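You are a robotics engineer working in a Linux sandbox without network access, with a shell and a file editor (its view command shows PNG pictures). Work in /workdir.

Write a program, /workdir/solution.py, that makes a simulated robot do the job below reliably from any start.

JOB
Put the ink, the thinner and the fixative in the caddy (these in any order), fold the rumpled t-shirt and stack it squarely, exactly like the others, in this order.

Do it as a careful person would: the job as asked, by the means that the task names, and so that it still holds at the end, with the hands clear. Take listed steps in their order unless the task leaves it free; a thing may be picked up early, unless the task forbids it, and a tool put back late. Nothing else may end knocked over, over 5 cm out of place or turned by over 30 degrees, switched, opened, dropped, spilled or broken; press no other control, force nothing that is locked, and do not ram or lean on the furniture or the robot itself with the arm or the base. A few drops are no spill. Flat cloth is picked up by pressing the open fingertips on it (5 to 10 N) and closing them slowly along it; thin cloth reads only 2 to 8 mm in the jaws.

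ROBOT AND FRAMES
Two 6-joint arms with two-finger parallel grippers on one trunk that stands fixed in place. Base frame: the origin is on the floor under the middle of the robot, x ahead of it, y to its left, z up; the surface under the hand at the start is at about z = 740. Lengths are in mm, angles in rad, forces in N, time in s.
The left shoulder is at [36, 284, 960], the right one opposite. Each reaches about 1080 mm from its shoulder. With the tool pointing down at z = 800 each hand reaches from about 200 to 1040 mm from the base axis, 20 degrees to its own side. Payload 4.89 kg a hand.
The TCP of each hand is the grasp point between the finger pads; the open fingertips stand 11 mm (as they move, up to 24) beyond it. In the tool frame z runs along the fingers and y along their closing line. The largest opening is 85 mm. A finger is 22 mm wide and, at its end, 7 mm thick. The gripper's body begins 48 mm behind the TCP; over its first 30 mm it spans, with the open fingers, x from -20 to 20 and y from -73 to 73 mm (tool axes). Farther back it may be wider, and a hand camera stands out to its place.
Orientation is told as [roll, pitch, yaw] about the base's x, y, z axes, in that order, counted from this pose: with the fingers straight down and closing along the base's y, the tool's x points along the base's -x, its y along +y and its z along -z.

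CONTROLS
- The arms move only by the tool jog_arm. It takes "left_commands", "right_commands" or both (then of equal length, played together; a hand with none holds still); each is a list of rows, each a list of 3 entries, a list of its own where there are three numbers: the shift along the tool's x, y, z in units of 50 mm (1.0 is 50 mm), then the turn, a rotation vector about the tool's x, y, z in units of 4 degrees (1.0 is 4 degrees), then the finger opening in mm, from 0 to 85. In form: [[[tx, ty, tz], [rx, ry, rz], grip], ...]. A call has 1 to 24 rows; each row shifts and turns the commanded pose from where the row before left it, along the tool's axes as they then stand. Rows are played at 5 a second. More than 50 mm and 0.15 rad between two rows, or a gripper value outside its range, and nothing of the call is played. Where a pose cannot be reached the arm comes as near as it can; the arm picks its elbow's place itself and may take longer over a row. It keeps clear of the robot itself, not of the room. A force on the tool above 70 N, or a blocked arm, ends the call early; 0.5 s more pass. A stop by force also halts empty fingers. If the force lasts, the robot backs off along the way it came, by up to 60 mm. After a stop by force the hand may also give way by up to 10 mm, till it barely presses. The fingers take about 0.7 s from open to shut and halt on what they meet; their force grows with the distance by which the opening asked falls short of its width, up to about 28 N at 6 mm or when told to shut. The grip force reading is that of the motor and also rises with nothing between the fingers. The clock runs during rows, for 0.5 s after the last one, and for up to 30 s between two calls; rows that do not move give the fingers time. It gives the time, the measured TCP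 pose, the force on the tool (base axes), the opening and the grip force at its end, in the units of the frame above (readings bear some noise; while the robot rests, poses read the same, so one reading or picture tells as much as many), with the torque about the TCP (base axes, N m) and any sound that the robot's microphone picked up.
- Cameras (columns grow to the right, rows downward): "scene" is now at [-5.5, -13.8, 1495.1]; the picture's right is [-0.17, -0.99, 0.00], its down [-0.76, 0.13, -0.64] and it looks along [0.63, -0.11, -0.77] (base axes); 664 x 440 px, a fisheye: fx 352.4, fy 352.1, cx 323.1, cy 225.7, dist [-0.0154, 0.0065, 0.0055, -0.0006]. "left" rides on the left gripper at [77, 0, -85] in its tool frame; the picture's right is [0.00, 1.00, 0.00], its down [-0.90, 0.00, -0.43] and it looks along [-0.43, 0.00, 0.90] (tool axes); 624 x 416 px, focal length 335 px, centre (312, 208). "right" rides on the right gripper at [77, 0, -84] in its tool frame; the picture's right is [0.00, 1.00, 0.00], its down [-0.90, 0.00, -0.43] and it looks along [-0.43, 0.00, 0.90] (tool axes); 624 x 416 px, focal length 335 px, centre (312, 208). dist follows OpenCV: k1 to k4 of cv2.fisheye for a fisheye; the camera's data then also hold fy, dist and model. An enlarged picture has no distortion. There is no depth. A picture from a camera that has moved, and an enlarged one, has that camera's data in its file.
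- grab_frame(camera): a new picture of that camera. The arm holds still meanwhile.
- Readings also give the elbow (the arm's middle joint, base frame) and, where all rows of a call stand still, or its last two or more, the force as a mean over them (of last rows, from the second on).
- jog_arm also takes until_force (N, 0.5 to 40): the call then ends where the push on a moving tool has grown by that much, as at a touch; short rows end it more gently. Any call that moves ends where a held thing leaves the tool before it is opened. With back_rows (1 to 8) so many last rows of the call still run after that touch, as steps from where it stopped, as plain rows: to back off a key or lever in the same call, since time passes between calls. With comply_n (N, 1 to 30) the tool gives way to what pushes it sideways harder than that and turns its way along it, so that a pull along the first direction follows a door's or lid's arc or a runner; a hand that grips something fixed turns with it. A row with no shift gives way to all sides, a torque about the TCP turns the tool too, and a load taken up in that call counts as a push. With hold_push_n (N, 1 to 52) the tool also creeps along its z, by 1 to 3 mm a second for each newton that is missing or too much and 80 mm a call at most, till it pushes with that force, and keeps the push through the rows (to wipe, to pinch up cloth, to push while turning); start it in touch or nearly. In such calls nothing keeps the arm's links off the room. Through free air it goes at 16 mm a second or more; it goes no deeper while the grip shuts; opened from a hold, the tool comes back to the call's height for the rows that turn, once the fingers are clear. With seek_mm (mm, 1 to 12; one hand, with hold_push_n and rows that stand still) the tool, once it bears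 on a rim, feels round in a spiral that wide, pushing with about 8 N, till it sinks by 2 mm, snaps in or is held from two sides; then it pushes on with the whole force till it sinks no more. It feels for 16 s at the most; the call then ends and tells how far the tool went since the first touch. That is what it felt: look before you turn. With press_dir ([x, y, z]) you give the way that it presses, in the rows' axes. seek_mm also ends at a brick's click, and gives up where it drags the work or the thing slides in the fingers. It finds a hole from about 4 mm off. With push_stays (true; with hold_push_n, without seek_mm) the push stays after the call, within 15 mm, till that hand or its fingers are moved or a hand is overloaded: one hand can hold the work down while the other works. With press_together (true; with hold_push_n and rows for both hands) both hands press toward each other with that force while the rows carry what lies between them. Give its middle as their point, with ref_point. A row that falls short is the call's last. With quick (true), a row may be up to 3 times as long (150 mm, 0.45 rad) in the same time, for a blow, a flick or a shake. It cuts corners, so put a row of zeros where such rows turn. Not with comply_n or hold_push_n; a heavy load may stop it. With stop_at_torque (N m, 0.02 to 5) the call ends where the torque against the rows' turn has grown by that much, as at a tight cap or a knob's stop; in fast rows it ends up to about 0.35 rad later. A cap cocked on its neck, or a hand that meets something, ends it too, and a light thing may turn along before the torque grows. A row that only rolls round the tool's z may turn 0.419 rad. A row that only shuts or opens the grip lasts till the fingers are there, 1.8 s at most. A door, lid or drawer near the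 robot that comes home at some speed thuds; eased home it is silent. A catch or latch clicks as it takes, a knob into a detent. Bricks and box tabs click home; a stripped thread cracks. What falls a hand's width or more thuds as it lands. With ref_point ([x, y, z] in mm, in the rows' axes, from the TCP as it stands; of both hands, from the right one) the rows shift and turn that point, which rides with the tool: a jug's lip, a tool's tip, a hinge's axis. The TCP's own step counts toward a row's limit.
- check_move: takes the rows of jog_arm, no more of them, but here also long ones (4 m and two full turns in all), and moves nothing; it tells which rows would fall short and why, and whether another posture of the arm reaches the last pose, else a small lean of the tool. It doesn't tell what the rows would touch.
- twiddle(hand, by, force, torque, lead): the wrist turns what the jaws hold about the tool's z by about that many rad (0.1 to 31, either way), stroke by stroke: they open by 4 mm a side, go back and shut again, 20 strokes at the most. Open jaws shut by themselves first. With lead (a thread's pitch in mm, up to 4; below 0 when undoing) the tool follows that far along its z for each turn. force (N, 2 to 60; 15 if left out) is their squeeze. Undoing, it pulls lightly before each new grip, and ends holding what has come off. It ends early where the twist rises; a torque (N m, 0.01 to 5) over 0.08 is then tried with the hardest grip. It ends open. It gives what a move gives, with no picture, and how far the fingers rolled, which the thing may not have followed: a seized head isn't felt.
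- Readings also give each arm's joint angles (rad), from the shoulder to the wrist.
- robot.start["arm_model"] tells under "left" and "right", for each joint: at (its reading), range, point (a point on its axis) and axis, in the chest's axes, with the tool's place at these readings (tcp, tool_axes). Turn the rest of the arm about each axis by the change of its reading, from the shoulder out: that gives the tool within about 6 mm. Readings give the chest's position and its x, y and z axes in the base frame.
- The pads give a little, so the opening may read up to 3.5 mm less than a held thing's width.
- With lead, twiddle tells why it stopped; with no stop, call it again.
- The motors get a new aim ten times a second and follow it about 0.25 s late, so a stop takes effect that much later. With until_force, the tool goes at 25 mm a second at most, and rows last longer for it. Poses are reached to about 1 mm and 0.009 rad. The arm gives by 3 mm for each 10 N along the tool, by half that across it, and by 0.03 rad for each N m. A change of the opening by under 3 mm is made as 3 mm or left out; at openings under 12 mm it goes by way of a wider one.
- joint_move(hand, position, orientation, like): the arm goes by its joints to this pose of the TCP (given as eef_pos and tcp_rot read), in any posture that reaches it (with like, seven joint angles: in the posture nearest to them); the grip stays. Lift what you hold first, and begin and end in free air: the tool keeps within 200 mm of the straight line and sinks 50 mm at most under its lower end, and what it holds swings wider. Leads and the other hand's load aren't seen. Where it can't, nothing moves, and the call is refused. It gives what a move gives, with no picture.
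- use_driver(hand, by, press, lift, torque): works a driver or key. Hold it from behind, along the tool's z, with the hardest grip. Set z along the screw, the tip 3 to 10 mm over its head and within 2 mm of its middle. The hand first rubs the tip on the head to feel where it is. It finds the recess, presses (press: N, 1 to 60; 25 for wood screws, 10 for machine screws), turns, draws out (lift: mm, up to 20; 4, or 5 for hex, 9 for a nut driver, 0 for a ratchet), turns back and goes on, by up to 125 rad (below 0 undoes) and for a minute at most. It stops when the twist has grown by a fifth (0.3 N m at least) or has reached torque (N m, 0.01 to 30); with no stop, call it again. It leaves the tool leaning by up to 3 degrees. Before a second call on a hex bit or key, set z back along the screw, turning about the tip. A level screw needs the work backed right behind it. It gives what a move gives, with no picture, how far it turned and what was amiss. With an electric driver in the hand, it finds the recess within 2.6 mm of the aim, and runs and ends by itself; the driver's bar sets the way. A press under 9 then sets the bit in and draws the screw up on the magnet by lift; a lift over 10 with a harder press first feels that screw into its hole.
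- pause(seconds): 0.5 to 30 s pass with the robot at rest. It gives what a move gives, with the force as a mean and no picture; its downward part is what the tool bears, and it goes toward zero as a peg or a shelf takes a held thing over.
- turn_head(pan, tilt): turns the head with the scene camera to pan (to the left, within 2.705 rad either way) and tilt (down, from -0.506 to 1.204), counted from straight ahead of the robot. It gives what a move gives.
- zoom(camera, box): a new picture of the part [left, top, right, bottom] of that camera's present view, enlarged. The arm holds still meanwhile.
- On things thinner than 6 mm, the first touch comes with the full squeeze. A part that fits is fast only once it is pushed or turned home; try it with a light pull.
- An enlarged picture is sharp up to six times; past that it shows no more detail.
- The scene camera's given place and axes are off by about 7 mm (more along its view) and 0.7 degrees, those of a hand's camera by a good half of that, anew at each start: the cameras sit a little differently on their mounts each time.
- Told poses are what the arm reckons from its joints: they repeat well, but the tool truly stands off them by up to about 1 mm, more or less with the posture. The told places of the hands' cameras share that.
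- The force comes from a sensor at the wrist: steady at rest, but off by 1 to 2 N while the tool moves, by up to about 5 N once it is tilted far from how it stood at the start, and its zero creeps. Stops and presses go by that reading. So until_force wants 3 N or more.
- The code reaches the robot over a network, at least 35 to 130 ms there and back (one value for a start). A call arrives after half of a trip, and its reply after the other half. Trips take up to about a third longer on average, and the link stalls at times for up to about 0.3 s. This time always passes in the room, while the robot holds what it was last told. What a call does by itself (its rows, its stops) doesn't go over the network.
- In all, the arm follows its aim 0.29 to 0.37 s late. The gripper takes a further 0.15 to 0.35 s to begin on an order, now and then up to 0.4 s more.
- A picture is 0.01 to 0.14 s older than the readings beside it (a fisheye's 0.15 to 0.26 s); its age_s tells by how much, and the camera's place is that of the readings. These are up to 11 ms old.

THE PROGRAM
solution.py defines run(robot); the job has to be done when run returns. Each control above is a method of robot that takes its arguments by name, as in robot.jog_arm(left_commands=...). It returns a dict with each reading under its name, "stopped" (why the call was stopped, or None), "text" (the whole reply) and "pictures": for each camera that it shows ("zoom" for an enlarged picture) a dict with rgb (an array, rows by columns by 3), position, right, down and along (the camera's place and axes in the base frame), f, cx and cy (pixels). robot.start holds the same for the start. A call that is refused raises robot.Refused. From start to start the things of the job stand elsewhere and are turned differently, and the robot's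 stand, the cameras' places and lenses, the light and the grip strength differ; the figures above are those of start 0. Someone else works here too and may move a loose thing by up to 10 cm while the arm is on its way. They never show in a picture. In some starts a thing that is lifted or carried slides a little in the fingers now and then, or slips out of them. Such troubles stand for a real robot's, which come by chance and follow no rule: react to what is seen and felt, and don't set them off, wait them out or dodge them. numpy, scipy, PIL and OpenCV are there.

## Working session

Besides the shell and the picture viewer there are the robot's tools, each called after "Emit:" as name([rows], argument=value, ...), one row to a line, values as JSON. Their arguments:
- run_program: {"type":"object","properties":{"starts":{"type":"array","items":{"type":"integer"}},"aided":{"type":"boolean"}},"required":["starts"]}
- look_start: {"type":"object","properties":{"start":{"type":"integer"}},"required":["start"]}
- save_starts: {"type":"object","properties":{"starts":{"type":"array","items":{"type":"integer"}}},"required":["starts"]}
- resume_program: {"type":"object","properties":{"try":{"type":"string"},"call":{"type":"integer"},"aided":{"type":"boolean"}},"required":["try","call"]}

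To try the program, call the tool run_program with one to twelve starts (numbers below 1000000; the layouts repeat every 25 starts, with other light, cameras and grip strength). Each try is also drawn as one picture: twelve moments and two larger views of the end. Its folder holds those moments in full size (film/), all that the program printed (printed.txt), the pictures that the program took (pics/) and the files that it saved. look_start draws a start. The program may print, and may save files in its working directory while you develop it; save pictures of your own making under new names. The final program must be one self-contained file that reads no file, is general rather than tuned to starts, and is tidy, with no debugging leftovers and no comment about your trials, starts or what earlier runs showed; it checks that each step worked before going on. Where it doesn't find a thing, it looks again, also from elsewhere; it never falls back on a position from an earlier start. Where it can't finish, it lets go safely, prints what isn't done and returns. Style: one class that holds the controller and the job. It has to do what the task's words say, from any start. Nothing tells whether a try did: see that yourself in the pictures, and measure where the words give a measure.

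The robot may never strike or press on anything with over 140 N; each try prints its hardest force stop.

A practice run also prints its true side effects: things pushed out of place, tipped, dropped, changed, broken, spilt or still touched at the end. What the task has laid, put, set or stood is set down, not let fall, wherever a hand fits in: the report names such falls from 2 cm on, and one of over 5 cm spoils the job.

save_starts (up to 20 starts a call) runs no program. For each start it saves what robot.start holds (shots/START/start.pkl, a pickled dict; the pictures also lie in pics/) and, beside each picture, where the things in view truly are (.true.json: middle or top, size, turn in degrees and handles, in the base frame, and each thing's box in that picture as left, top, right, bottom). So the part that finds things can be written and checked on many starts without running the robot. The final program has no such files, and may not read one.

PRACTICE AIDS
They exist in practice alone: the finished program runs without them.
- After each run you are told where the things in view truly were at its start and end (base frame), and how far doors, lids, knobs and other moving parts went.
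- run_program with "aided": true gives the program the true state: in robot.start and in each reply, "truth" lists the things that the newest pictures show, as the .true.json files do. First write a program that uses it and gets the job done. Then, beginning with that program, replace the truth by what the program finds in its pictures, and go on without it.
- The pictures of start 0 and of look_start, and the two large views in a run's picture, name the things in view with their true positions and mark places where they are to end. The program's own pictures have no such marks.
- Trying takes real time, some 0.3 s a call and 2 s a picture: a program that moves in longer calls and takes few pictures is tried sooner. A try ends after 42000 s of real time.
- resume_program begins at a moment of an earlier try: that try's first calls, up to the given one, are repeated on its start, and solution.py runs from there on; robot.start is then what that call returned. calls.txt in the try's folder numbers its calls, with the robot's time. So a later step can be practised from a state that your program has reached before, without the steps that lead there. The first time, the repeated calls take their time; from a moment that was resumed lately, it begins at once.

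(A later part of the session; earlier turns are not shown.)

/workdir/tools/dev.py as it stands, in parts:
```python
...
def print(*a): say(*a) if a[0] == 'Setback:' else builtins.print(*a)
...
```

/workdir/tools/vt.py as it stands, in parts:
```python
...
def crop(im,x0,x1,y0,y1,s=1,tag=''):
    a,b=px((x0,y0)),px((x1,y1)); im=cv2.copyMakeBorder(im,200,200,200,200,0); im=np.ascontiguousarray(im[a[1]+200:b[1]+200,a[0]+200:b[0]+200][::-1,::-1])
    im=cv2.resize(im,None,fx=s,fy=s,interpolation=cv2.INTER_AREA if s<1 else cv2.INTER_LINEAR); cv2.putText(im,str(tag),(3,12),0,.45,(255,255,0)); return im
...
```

```bash
cd /workdir && WIDE=5 python3 tools/stages.py 018 s18e 1.5 200 203 205 212 219 221; WIDE=6 python3 tools/stages.py 018 s18h 1.7 201 208 215 206 210 217; for s in 200 203 205 212 219 221; do echo == $s; grep -E "edges|centred|stack_fault|SETBACK|STOP|end_corners|room|demand" runs/018_start$s/log.txt | tail -14 | cut -c1-200; done
```

```text
== 200
86 t=156.5 r=1526 flatten/spread/pull_taut n4  | l [ 759  388 1229    4    0  -83] F[ 0.4 -2.7  0. ] w2.8 g39 | r [ 820 -103 1230   24   10   97] F[-1.1  3.4 -1.9] w4.8 g38  STOP stopped in row 4 (lef
   centred (([871.9, 352.3]), ([-1.,  0.]))
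   room 54 {'left': array([ 574.,  512.,  740.,    0.,    0., -105.,    0.]), 'right': array([ 496.,  229.,  740.,    0.,    0., -105.,    0.])}
103 t=193.7 r=3089 flatten/spread/pull_taut n3  | l [ 446  395 1280    0    0 -105] F[-0.9 -3.2 -0.1] w2.8 g39 | r [ 357   79 1279    0    0 -105] F[ 0.6  2.3 -0.2] w2.8 g39  STOP stopped in row 1 (le
   centred (([379.4, 313.1]), ([ 1. , -0.2]))
   room 52 {'left': array([ 818.,  367.,  740.,    0.,   -0., -104.,    0.]), 'right': array([ 748.,   83.,  740.,    0.,   -0., -104.,    0.])}
   room 55 {'left': array([446.,  83., 740.,  -0.,  -0., -15.,   0.])}
   edges [[ -96.2 -100.7  -98.7]
   room 55 {'left': array([563., 508., 740.,   0.,   0., -15.,   0.])}
   edges [[ -95.7 -100.1  -96.7]
   centred (([397.4, 324.6]), ([ 1. , -0.3]))
   end_corners ({'left': ([604.7, 343.4]), 'right': ([568.1, 205.5])}, (217.5435715311804))
   room 61 {'left': array([ 605.,  343.,  740.,   -5.,  -17., -105.,    0.]), 'right': array([568., 205., 740.,   5.,  17.,  75.,   0.])}
166 t=323.9 r=9527 stack_fault/survey/travel n15  | l [ 431  560 1082    0    0  -60] F[-0.3 -1.4 -0.1] w34.4 g0 | r [ 436 -191 1081    0    0  131] F[ 0.2 -0.3 -0.2] w60.4 g0   
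== 203
   centred (([397.5, 270.9]), ([ 0.9, -0.5]))
   room 59 {'left': array([ 841.,  201.,  740.,    0.,   -0., -118.,    0.]), 'right': array([702., -55., 740.,   0.,  -0., -98.,   0.])}
   room 55 {'left': array([447.,  32., 740.,  -0.,  -0., -30.,   0.])}
   edges [[-108.8 -109.3 -106.8]
   room 55 {'left': array([642., 370., 740.,   0.,   0., -30.,   0.])}
   edges [[-104.4 -105.3 -100.4]
   centred (([414.5, 267.2]), ([ 0.9, -0.5]))
   end_corners ({'left': ([617.6, 228.6]), 'right': ([549.8, 110.8])}, (217.31802853407578))
   room 61 {'left': array([ 618.,  229.,  740.,   -9.,  -16., -120.,    0.]), 'right': array([550., 111., 740.,   9.,  16.,  60.,   0.])}
150 t=288.4 r=9161 stack_fault/survey/travel n16  | l [ 430  560 1079    0    0  -60] F[0.  0.1 0. ] w34.1 g0 | r [ 432 -251 1082    0    0  125] F[-0.5  0.2  0. ] w60.1 g0   
151 t=288.4 stack_fault/survey/picture PIC 36 right {'own_corners': [[466, -159, 796], [465, -208, 792], [384, -219, 789], [373, -166, 787]], 'neck': [483, -183, 793], 'top_z': 826, 'lies_open': 0.24,
152 t=290.0 r=9169 stack_fault/survey/travel n4  | l [ 430  560 1080    0    0  -60] F[-0.4 -0.1 -0.5] w34.1 g0 | r [ 346 -128 1081    0    0  125] F[-0.4  0.2  0.8] w60.1 g0   
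153 t=290.0 stack_fault/survey/picture PIC 37 right 
   stack_fault 19.410740448802752
== 205
   room 61 {'left': array([ 816.,  512.,  740.,    0.,   -0., -103.,    0.]), 'right': array([752., 232., 740.,   0.,  -0.,  67.,   0.])}
   room 36 {'left': array([438., 215., 740.,  -0.,  -0., -51.,   0.])}
   edges [[-89.9 -95.4 -91.9]
   room 55 {'left': array([545., 654., 740.,   0.,   0., -11.,   0.])}
   edges [[-89.9 -95.  -87.6]
   centred (([379.1, 457. ]), ([ 1. , -0.2]))
   end_corners ({'left': ([594.5, 492.5]), 'right': ([570.2, 351.2])}, (228.29691554407617))
   room 46 {'left': array([ 595.,  493.,  740.,   -3.,  -18., -100.,    0.]), 'right': array([ 570.,  351.,  740.,    3.,   18., -100.,    0.])}
152 t=299.2 r=9067 stack_fault/survey/travel n24  | l [ 418  480 1050    0   -3  -64] F[-0.6  0.1 -0.3] w34.4 g0 | r [ 442 -151 1051    0    3  101] F[-0.4 -1.   0.4] w60.5 g0   
153 t=300.8 r=9076 stack_fault/survey/travel n4  | l [ 432  560 1080    0    0  -60] F[-0.6 -0.1 -0.3] w34.4 g0 | r [ 459 -146 1081    0    0  133] F[ 0.5 -0.5  0.6] w60.5 g0   
154 t=300.8 stack_fault/survey/picture PIC 36 right {'own_corners': [[471, -66, 785], [473, -128, 798], [400, -73, 797], [381, -116, 783]], 'neck': [494, -92, 790], 'top_z': 829, 'lies_open': 0.24, 'c
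155 t=302.5 r=9085 stack_fault/survey/travel n4  | l [ 431  560 1080    0    0  -60] F[-0.9 -0.7 -0.4] w34.4 g0 | r [ 354  -35 1081    0    0  134] F[-0.3 -0.2  0.9] w60.5 g0   
156 t=302.5 stack_fault/survey/picture PIC 37 right 
   stack_fault 6.333790190190656
== 212
   centred (([350.1, 309.9]), ([ 0.9, -0.4]))
   room 24 {'left': array([ 792.,  256.,  740.,    0.,   -0., -117.,    0.]), 'right': array([661.,  -3., 740.,   0.,  -0.,  63.,   0.])}
   room 55 {'left': array([404.,  64., 740.,  -0.,  -0., -27.,   0.])}
   edges [[-100.9 -101.9  -97.3]
   room 55 {'left': array([589., 426., 740.,   0.,   0., -27.,   0.])}
   edges [[-97.4 -98.2 -91.9]
   centred (([365.3, 309.3]), ([ 0.9, -0.4]))
   end_corners ({'left': ([576.6, 290.3]), 'right': ([514.8, 158.8])}, (221.32619662032346))
   room 61 {'left': array([ 577.,  290.,  740.,   -8.,  -16., -115.,    0.]), 'right': array([515., 159., 740.,   8.,  16.,  65.,   0.])}
150 t=279.8 r=8877 stack_fault/survey/travel n16  | l [ 432  560 1078    0    0  -60] F[ 0.6  0.1 -0.6] w34.3 g0 | r [ 396 -214 1081    0    0  132] F[-0.2  0.1  0. ] w60.5 g0   
151 t=279.8 stack_fault/survey/picture PIC 36 right {'own_corners': [[411, -113, 792], [419, -177, 792], [358, -233, 783], [316, -134, 789]], 'neck': [439, -154, 787], 'top_z': 823, 'lies_open': 0.26,
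152 t=281.4 r=8885 stack_fault/survey/travel n4  | l [ 430  560 1080    0    0  -60] F[0.3 0.2 0.1] w34.3 g0 | r [ 296 -103 1080    0    0  132] F[-0.4  0.   0. ] w60.5 g0   
153 t=281.4 stack_fault/survey/picture PIC 37 right 
   stack_fault 8.46556308702655
== 219
   centred (([395.5, 268.6]), ([ 0.9, -0.5]))
   room 53 {'left': array([ 813.,  196.,  740.,    0.,   -0., -120.,    0.]), 'right': array([662., -67., 740.,   0.,  -0.,  60.,   0.])}
   room 55 {'left': array([391.,  12., 740.,  -0.,  -0., -32.,   0.])}
   edges [[-106.  -107.8 -106.9]
   room 55 {'left': array([615., 395., 740.,   0.,   0., -32.,   0.])}
   edges [[-106.  -108.9 -107.7]
   centred (([408.3, 257.4]), ([ 0.8, -0.5]))
   end_corners ({'left': ([612.2, 209.4]), 'right': ([538. ,  93.1])}, (219.72245442462872))
   room 61 {'left': array([ 612.,  209.,  740.,  -10.,  -15., -123.,    0.]), 'right': array([538.,  93., 740.,  10.,  15.,  57.,   0.])}
150 t=285.1 r=8794 stack_fault/survey/travel n16  | l [ 433  559 1080    0    0  -60] F[-0.9 -0.7  0. ] w33.8 g0 | r [ 429 -271 1080    0    0  122] F[ 0.1  0.  -0.4] w60.1 g0   
151 t=285.1 stack_fault/survey/picture PIC 36 right {'own_corners': [[462, -178, 797], [457, -215, 783], [387, -230, 783], [377, -195, 783]], 'neck': [484, -195, 788], 'top_z': 830, 'lies_open': 0.25,
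152 t=286.7 r=8803 stack_fault/survey/travel n4  | l [ 430  560 1080    0    0  -60] F[ 0.1 -0.6 -0.1] w33.8 g0 | r [ 348 -145 1080    0    0  122] F[ 0.1  0.2 -0.1] w60.1 g0   
153 t=286.7 stack_fault/survey/picture PIC 37 right 
   stack_fault 21.31026526664823
== 221
   centred (([591.3,  73.6]), ([ 1., -0.]))
   room 36 {'left': array([1025.,  200.,  740.,   -1.,  -12.,  -52.,    0.]), 'right': array([991., -91., 740.,   1.,  12.,  58.,   0.])}
   room 32 {'left': array([ 705., -138.,  740.,   -0.,   -0., -145.,    0.])}
   edges [[-83.5 -91.4 -95.3]
   room 55 {'left': array([738., 302., 740.,   0.,   0.,  -5.,   0.])}
   edges [[-87.2 -94.9 -97.5]
   centred (([606.2,  96.1]), ([ 1. , -0.1]))
   end_corners ({'left': ([797.3, 149. ]), 'right': ([779.9,   0.5])}, (205.7293772100848))
   room 61 {'left': array([797., 149., 740.,  -2., -18., -97.,   0.]), 'right': array([780.,   1., 740.,   2.,  18.,  83.,   0.])}
163 t=303.1 r=9434 stack_fault/survey/travel n13  | l [ 430  559 1081    0    0  -60] F[ 0.4 -0.3 -0.4] w33.8 g0 | r [ 532 -137 1081    0    0  129] F[-0.2 -0.2  0.1] w60.1 g0   
164 t=303.1 stack_fault/survey/picture PIC 39 right {'own_corners': [[575, -94, 797], [493, -145, 797], [487, -45, 790], [465, -52, 786]], 'neck': [543, -138, 808], 'top_z': 832, 'lies_open': 0.24, 'c
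165 t=304.8 r=9443 stack_fault/survey/travel n4  | l [ 430  560 1080    0    0  -60] F[ 0.3  0.  -0.9] w33.8 g0 | r [ 439  -19 1081    0    0  129] F[-0.2 -0.2 -0.1] w60.1 g0   
166 t=304.8 stack_fault/survey/picture PIC 40 right 
   stack_fault 8.727922061357873
```

View /workdir/view/s18e.png

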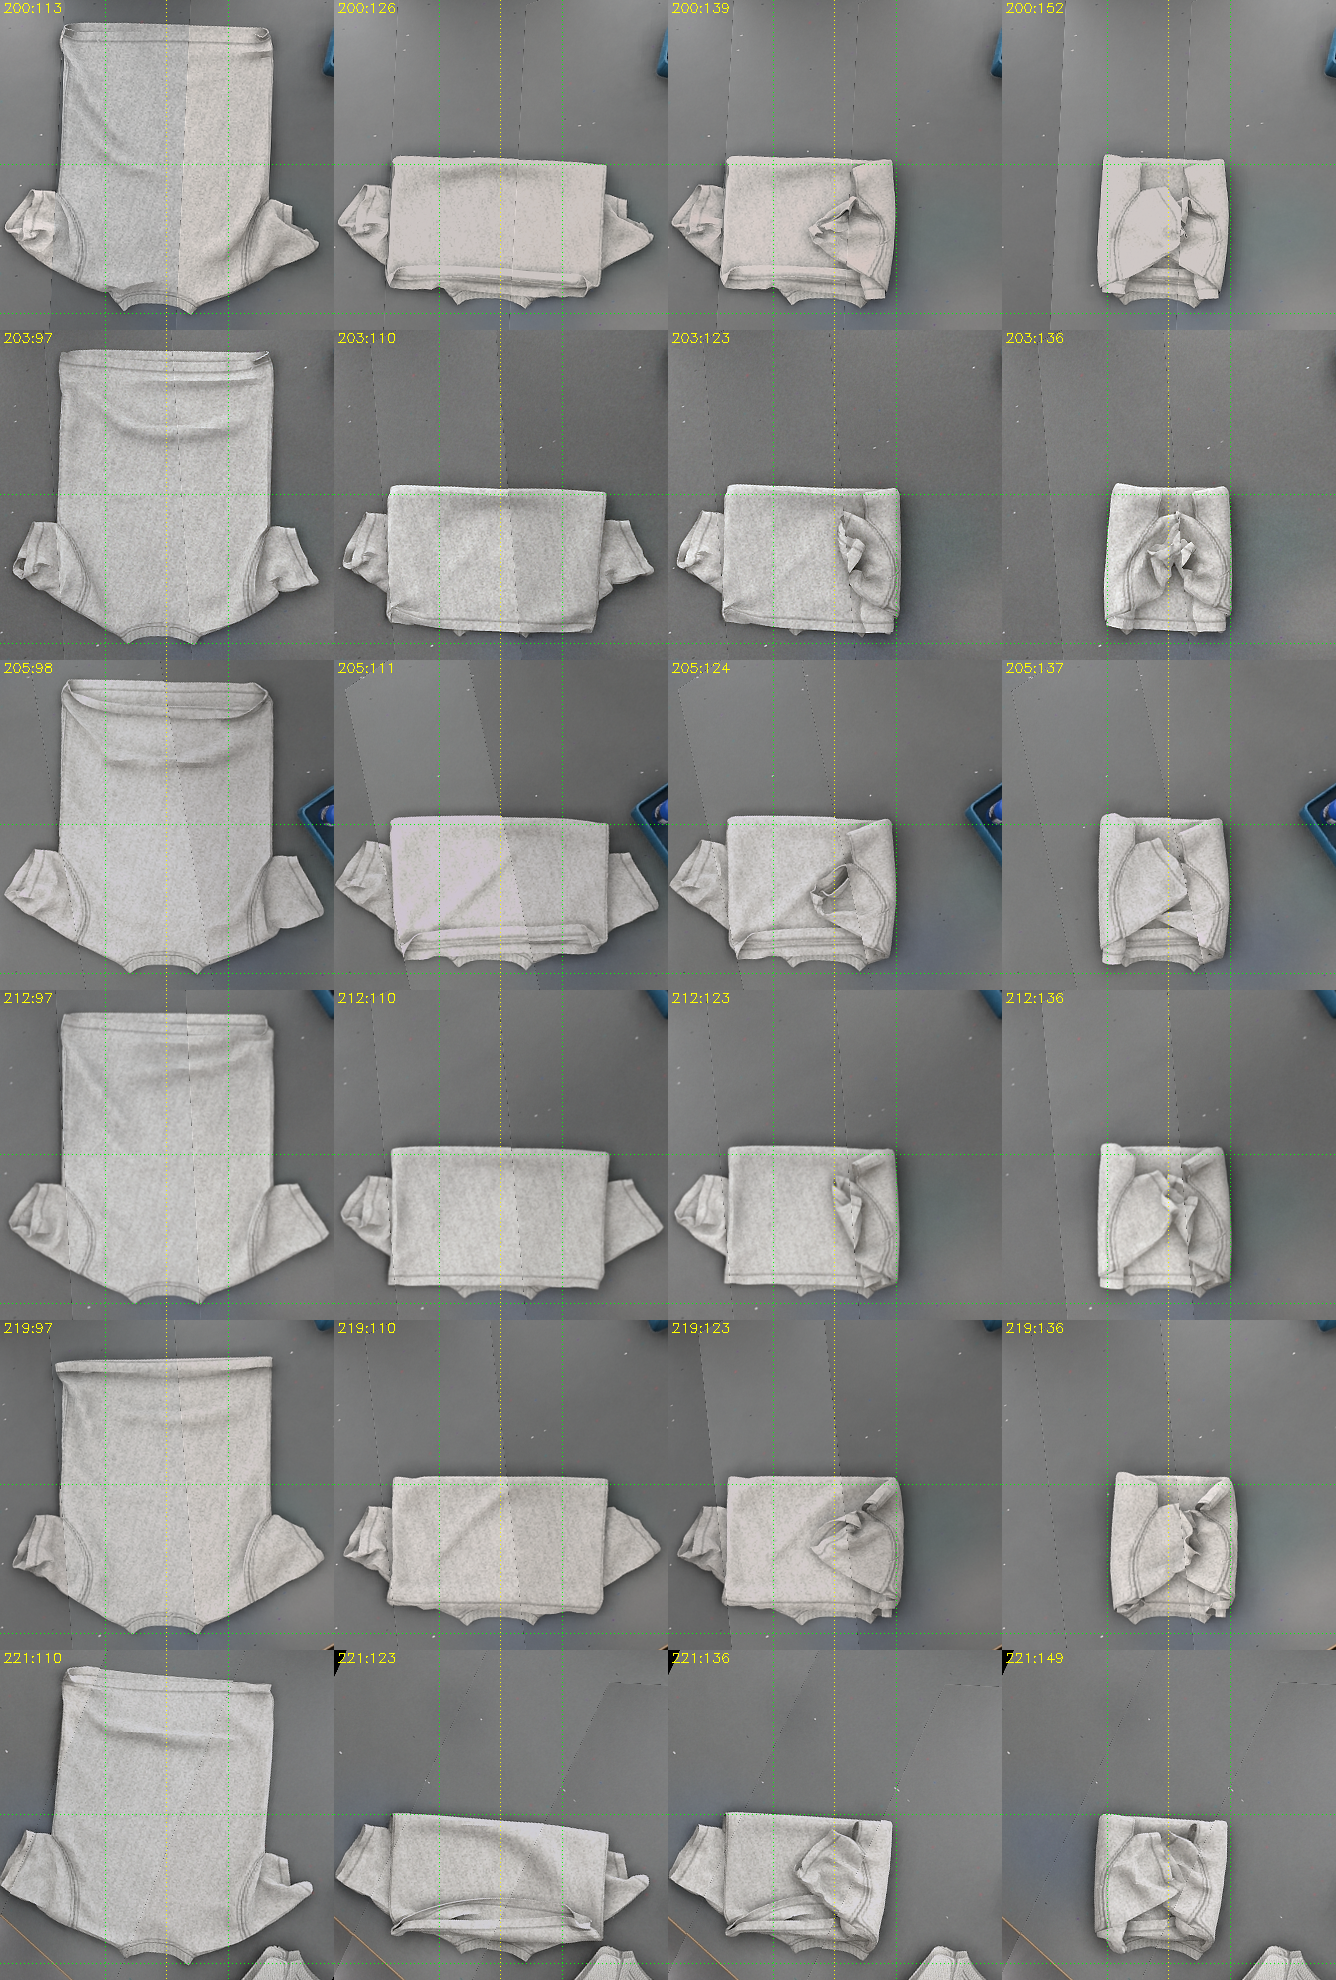

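View /workdir/view/s18h.png

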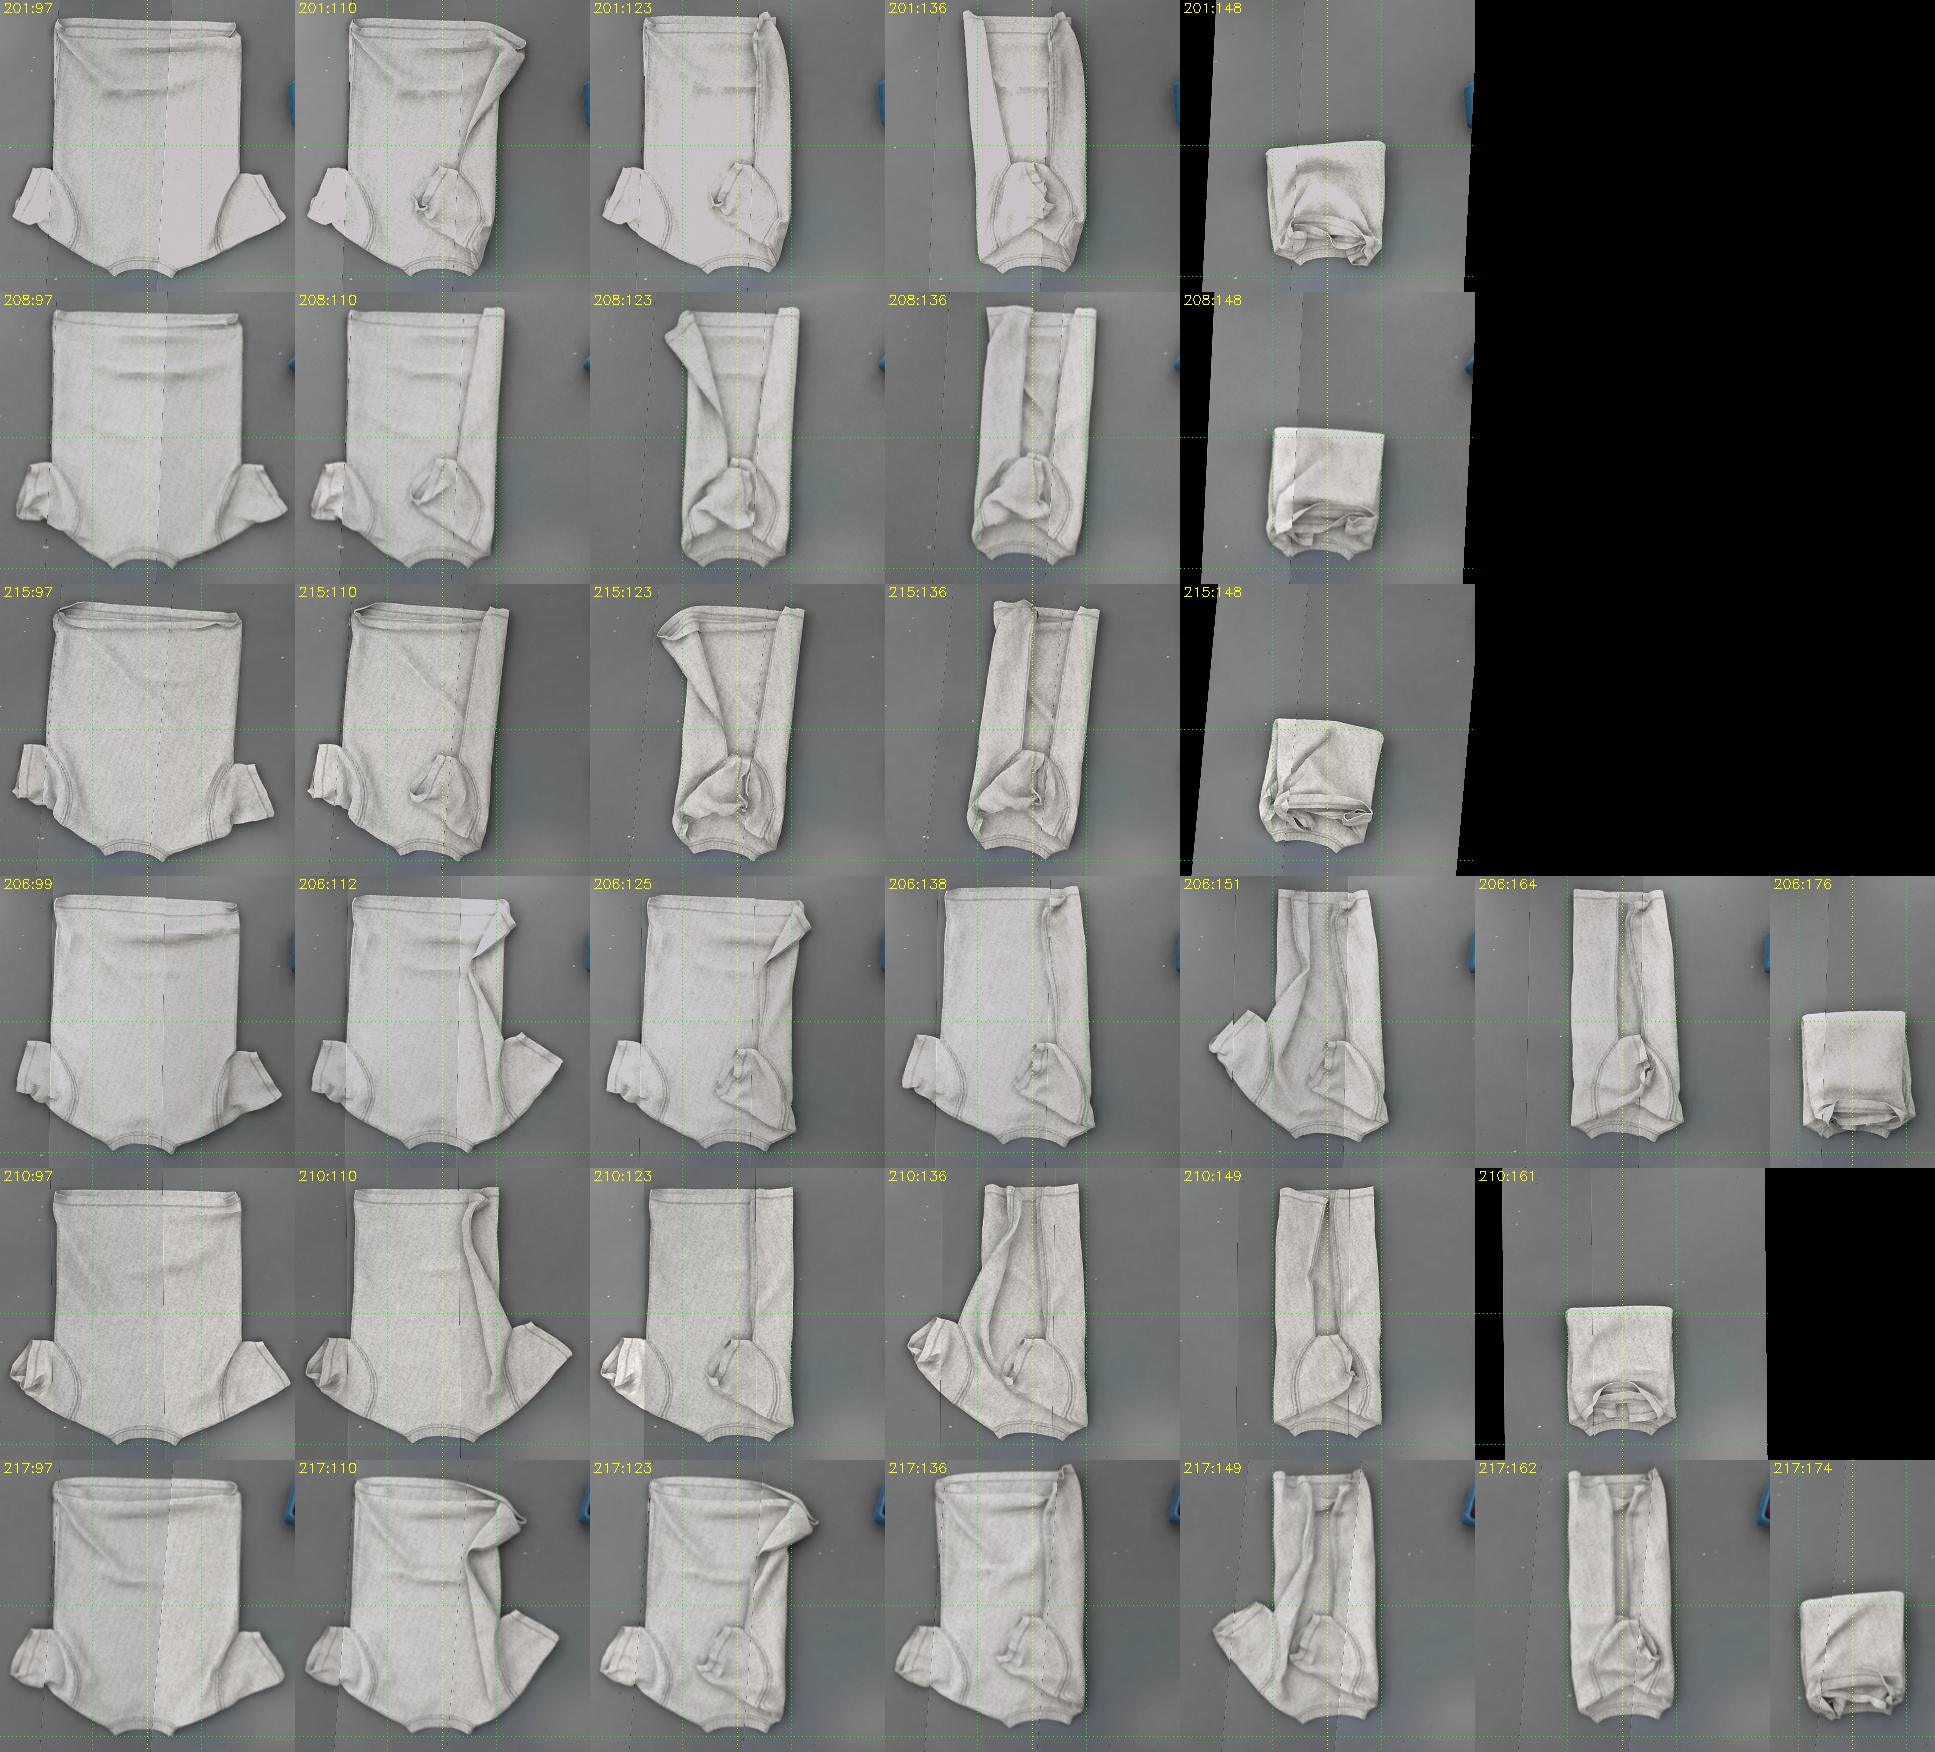

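View /workdir/view/e18.png

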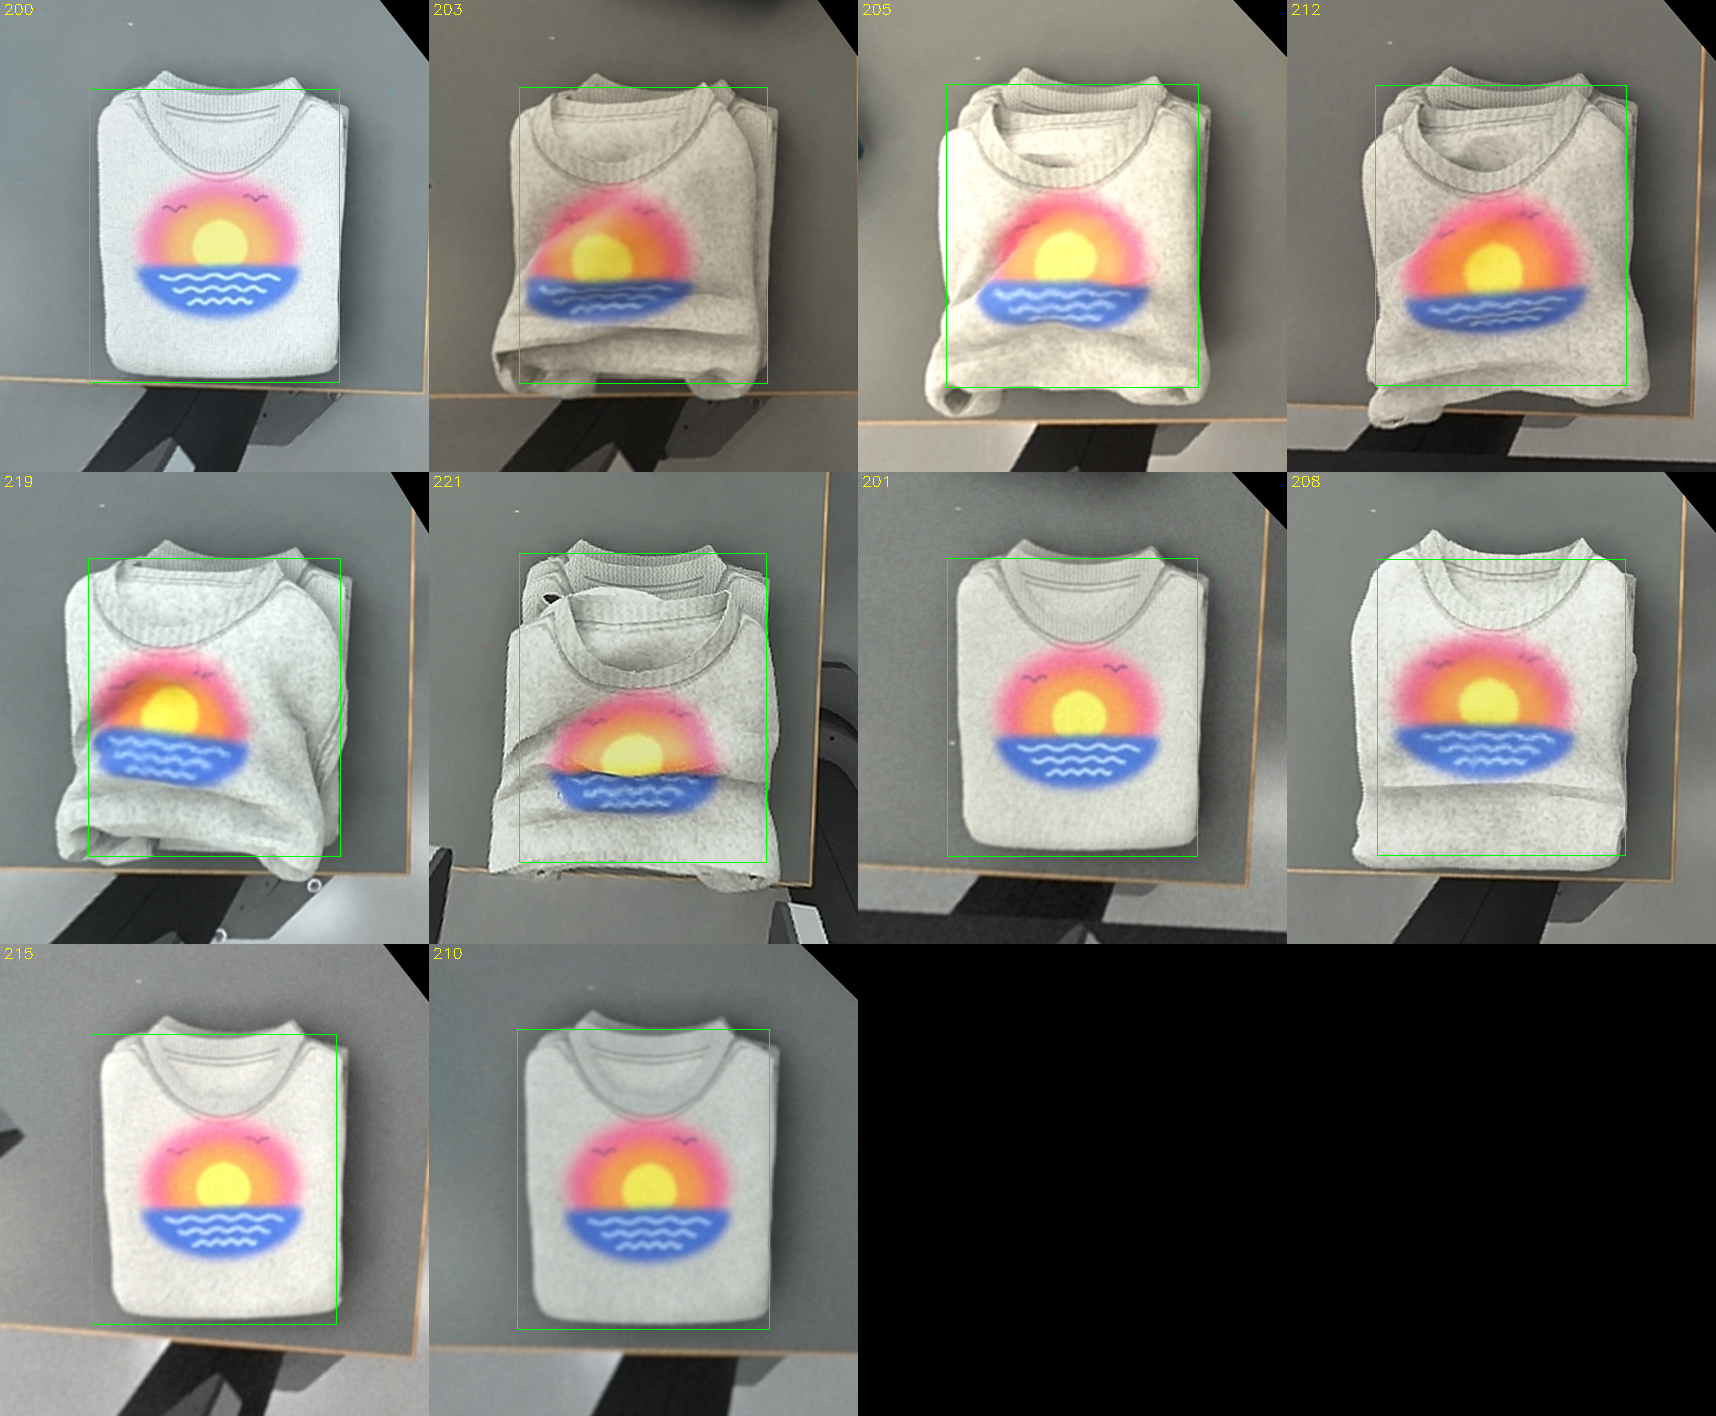

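```bash
cd /workdir && cat tools/side.py; python3 tools/side.py 018 sd18 210 208 215 201 200 205; tail -22 runs/018_start210/log.txt | cut -c1-230; ls runs/018_start210 runs/018_start210/film; head -5 runs/018_start210/calls.txt
```

```text
"""side.py PRE OUT starts : enlarged last head view + second hand view of the stack"""
import sys; exec(open('/workdir/tools/vt.py').read())
pre,out=sys.argv[1:3]; ims=[]
for st in sys.argv[3:]:
    run=f'{pre}_start{st}'; j,_=setup(run); c=j.pile[0][0]
    L=looks(run,'pile')[-1][1]
    for f in (runpics(run,'overview')[-1][1],L[0]):
        p=loadpic(f); col,row,d=j.project(p,[[c[0],c[1],780]]); h=p['f']*175/d[0]
        M=np.array([[h/150,0,col[0]-h],[0,h/150,row[0]-h]],float); im=cv2.warpAffine(p['rgb'],M,(300,300),flags=cv2.INTER_CUBIC|cv2.WARP_INVERSE_MAP); cv2.putText(im,st,(3,14),0,.5,(255,255,0)); ims.append(im)
sheet(out,ims,6)
159 t=297.5 fold_hem/look_at_shirt/survey/picture PIC 37 left {'own_corners': [[430, 335, 748], [415, 306, 748], [501, 352, 753], [499, 270, 751]], 'neck': [405, 331, 742], 'top_z': 787, 'lies_open': 0.27, 'centre': [518, 306, 754
160 t=299.0 r=7959 fold_hem/look_at_shirt/survey/travel n4  | l [ 489  232 1082    0    0 -104] F[-0.4  0.3  1.5] w60.5 g0 | r [ 430 -450 1080    0    0   60] F[0.7 0.  0.2] w31.7 g0   
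161 t=299.0 fold_hem/look_at_shirt/survey/picture PIC 38 left 
   cloth True [514.3 307.3] ('area', 38656, 'rect', array([224.3, 186.4]), 'print', np.float64(0.0))
   demand the packet is not as long as the pile 4 22
   demand the hem isn't folded straight 93 118.0
   end_corners ({'left': ([612.4, 353.7]), 'right': ([580.1, 221.7])}, (224.44990020700914))
162 t=303.1 r=7977 stack/measure_pile/survey/travel n10  | l [ 431  561 1079    0    0  -60] F[-0.3 -0.6  0.3] w60.5 g0 | r [ 451 -110 1080    0    0  137] F[0.5 0.2 0.1] w60.8 g0   
163 t=303.1 stack/measure_pile/survey/picture PIC 39 right 
164 t=305.5 r=7987 stack/measure_pile/survey/travel n4  | l [ 430  560 1080    0    0  -60] F[-0.8 -0.3  1.1] w60.5 g0 | r [ 343   -5 1081    0    0  137] F[ 0.5 -0.1  0.2] w60.8 g0   
165 t=305.5 stack/measure_pile/survey/picture PIC 40 right 
   pile 777.0 (array([397., -58.]), np.float64(0.0), array([210., 176.]))
   plan {'left': array([612.4, 353.7]), 'right': array([580.1, 221.7])} -> {'left': array([326.8,  10.4, 808. ]), 'right': array([ 326.8, -125.5,  808. ])}
   room 61 {'left': array([ 612.,  354.,  740.,   -4.,  -17., -104.,    0.]), 'right': array([580., 222., 740.,   4.,  17.,  76.,   0.])}
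166 t=308.3 r=7999 stack/grasp/travel n8  | l [ 621  394  869   -5  -17 -104] F[-1.2  0.4  0.3] w50.4 g0 | r [570 180 870   4  17  76] F[ 0.7 -1.   0.7] w49.6 g0   
167 t=309.8 r=8068 stack/grasp/pinch n4  | l [ 613  354  754   -4  -18 -103] F[-0.9 -0.3  0.8] w50.4 g0 | r [580 222 753   4  17  76] F[ 1.  -0.3  0.7] w49.6 g0   
168 t=311.6 r=8293 stack/grasp/pinch n6  | l [ 613  352  747   -4  -17 -103] F[-1.6  1.7  4.8] w50.9 g1 | r [581 224 747   4  18  76] F[ 0.9 -1.7  5.5] w49.9 g1   
169 t=314.5 r=8758 stack/grasp/pinch n1  | l [ 614  352  749   -4  -18 -103] F[-1.4  0.   6.1] w6.7 g29 | r [581 225 749   4  18  76] F[0.  0.7 7.6] w7.2 g26   
170 t=315.3 r=8874 stack/grasp/pinch n1  | l [ 612  352  759   -4  -18 -104] F[0.  0.5 0.9] w6.7 g29 | r [581 225 757   4  17  76] F[0.9 0.  0. ] w7.2 g25   
171 t=320.4 r=9342 stack/carry n17  | l [ 567   10 1030    0  -18  -90] F[-1.2 -0.7 -0.6] w6.7 g29 | r [ 565 -126 1029    0   18   90] F[1.1 0.  0.2] w6.7 g25   
172 t=323.6 r=9634 stack/carry n13  | l [327  11 807   0 -18 -90] F[-0.8 -1.2  0.8] w6.7 g29 | r [ 326 -125  809    0   18   90] F[1.8 0.1 0.3] w7.2 g25   
CUT
runs/018_start210:
calls.txt
film
film.png
log.txt
pics
printed.txt
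solution.py
v057_pile.png
v064_cloth.png
v064_grip.png
v081_cloth.png
v081_grip.png
v097_cloth.png
v097_grip.png
v110_cloth.png
v110_grip.png
v123_cloth.png
v123_grip.png
v136_cloth.png
v136_grip.png
v149_cloth.png
v149_grip.png
v161_cloth.png
v165_grip.png
v165_pile.png

runs/018_start210/film:
00_0s.png
01_22s.png
02_42s.png
03_58s.png
04_78s.png
05_95s.png
06_114s.png
07_139s.png
08_169s.png
09_205s.png
10_261s.png
11_324s.png
1 2.5 s jog_arm
2 3.9 s turn_head
3 3.9 s grab_frame
4 7.4 s jog_arm
5 7.5 s grab_frame
```

```bash
cd /workdir && python3 - <<'E'
from PIL import Image
ims=[]
for s in (210,208,215,201):
    im=Image.open(f'runs/018_start{s}/film.png'); print(im.size)
    w,h=im.size; ims.append(im.crop((0,int(h*0.55),w,h)))
W=ims[0].size[0]; H=sum(i.size[1] for i in ims)
o=Image.new('RGB',(W,H)); y=0
for i in ims: o.paste(i,(0,y)); y+=i.size[1]
o.thumbnail((1600,2000)); o.save('view/f18.png')
E
```

```text
(1280, 1000)
(1280, 1000)
(1280, 1000)
(1280, 1000)
```

```bash
cd /workdir && sed -n 245,322p src/4_shirt.py
```

```text
        ease = np.minimum(self.room_at(corners), 120) - 3 * lean + 0.2 * length(corners - self.cloth_centre)
        outward = unit(corners[ease.argmax()] - self.cloth_centre)
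        point = self.grip_point(-length(self.cloth - corners[ease.argmax()]), left_of(outward))
        self.move_clear(point, TABLE, bearing(outward))

    def fetch(self, point, needy):
        """Draws a corner of the shirt toward the hand that is to take it; gives its new place."""
        hand = min(SIDE, key=lambda hand: length(point - BASE[hand]))
        goals = point + 170 * way(np.arange(0, 360, 10.0))
        room = np.minimum(self.room_at(goals), self.room_at((goals + point) / 2))
        cost = length(goals - BASE[needy]) + 4 * np.maximum(70 - room, 0) + self.lean_needed(hand, goals, TABLE)
        goal = goals[cost.argmin()]
        options = self.options([self.arcs({hand: point}, {hand: goal}, 8)], yaw=bearing(point - self.cloth_centre))
        self.carry(self.grasp(options), 35)
        self.let_go([hand])
        return goal

    # ---------------------------------------------------------------- spreading the shirt

    def look_at_shirt(self, guess=None, offsets=WIDE, height=6):
        """Takes the shirt's outline from above, starting where it is thought to be."""
        for attempt in range(5):
            if guess is None:
                self.find_cloth(self.overview(PANS[attempt % 3]), TABLE)
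                if self.cloth_centre is None:
                    continue
                guess = 0.96 * self.cloth_centre
                offsets = NARROW if np.ptp(self.cloth, axis=0).max() < 340 and not attempt else WIDE
            if self.find_cloth(self.survey(guess, 450, offsets), TABLE + height):
                return
            guess, offsets = self.cloth_centre, WIDE
        raise RuntimeError("the t-shirt is not in sight")

    def grip_point(self, scores, closing):
        """The point of the cloth with the best score at which both fingertips come down on cloth."""
        crowded = np.maximum(55 - self.off_box(self.boxes["bottles"], self.cloth), 0)
        points = self.cloth[np.argsort(1.5 * crowded - scores)[:2500]]
        good = np.all([self.on_cloth(place((points, closing), along, across))
                       for along in (-14, 14) for across in (-7, 7)], axis=0)
        good &= np.min([self.off_box(box, points) for box in self.boxes.values()], axis=0) > 18
        if not good.any():
            raise RuntimeError("no place for a pinch")
        return points[good][:6].mean(0)

    def grip_points(self, corners):
        """Places for a pinch at two corners of the outline, the fingers closing across the line between them."""
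        closing = left_of(unit(corners[0] - corners[1]))
        return [self.grip_point(-length(self.cloth - corner), closing) for corner in corners]

    def corners(self):
        hull = cv2.convexHull(np.float32(self.outline))
        return np.float64(cv2.approxPolyDP(hull, 4, True)[:, 0])

    def find_hem(self, expected):
        """The corners of a straight edge that is as wide as the body and has square ends, the left one first."""
        best, best_fault = None, 1.0
        for first, second in itertools.permutations(self.corners(), 2):
            half = length(first - second) / 2
            frame = (first + second) / 2, -left_of(unit(first - second))
            along, across = local(frame, self.cloth)
            if not 128 < half < 172 or along.max() > 32:
                continue
            inside = place(frame, np.arange(-130, -14, 10)[:, None, None], np.linspace(-1, 1, 25)[:, None] * (half - 15))
            spill = ((along > -100) & (np.abs(across) > half + 25)).sum() * CELL ** 2
            fault = (1 - self.on_cloth(inside).mean()) / 0.15 + spill / 2500 + along.max() / 100 + abs(half - 155) / 100
            if expected is not None:
                fault += 0.3 * (1 - frame[1] @ expected)
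            if fault < best_fault:
                best, best_fault = [first, second], fault
        return best

    def edges(self, frame, along):
        """Where the cloth's right and left edges are at a station of the frame."""
        stations, across = local(frame, self.cloth)
        band = across[np.abs(stations - along) < 6]
        if not band.size:
            raise RuntimeError("the t-shirt isn't lying as it should")
        return np.array([band.min(), band.max()])
```

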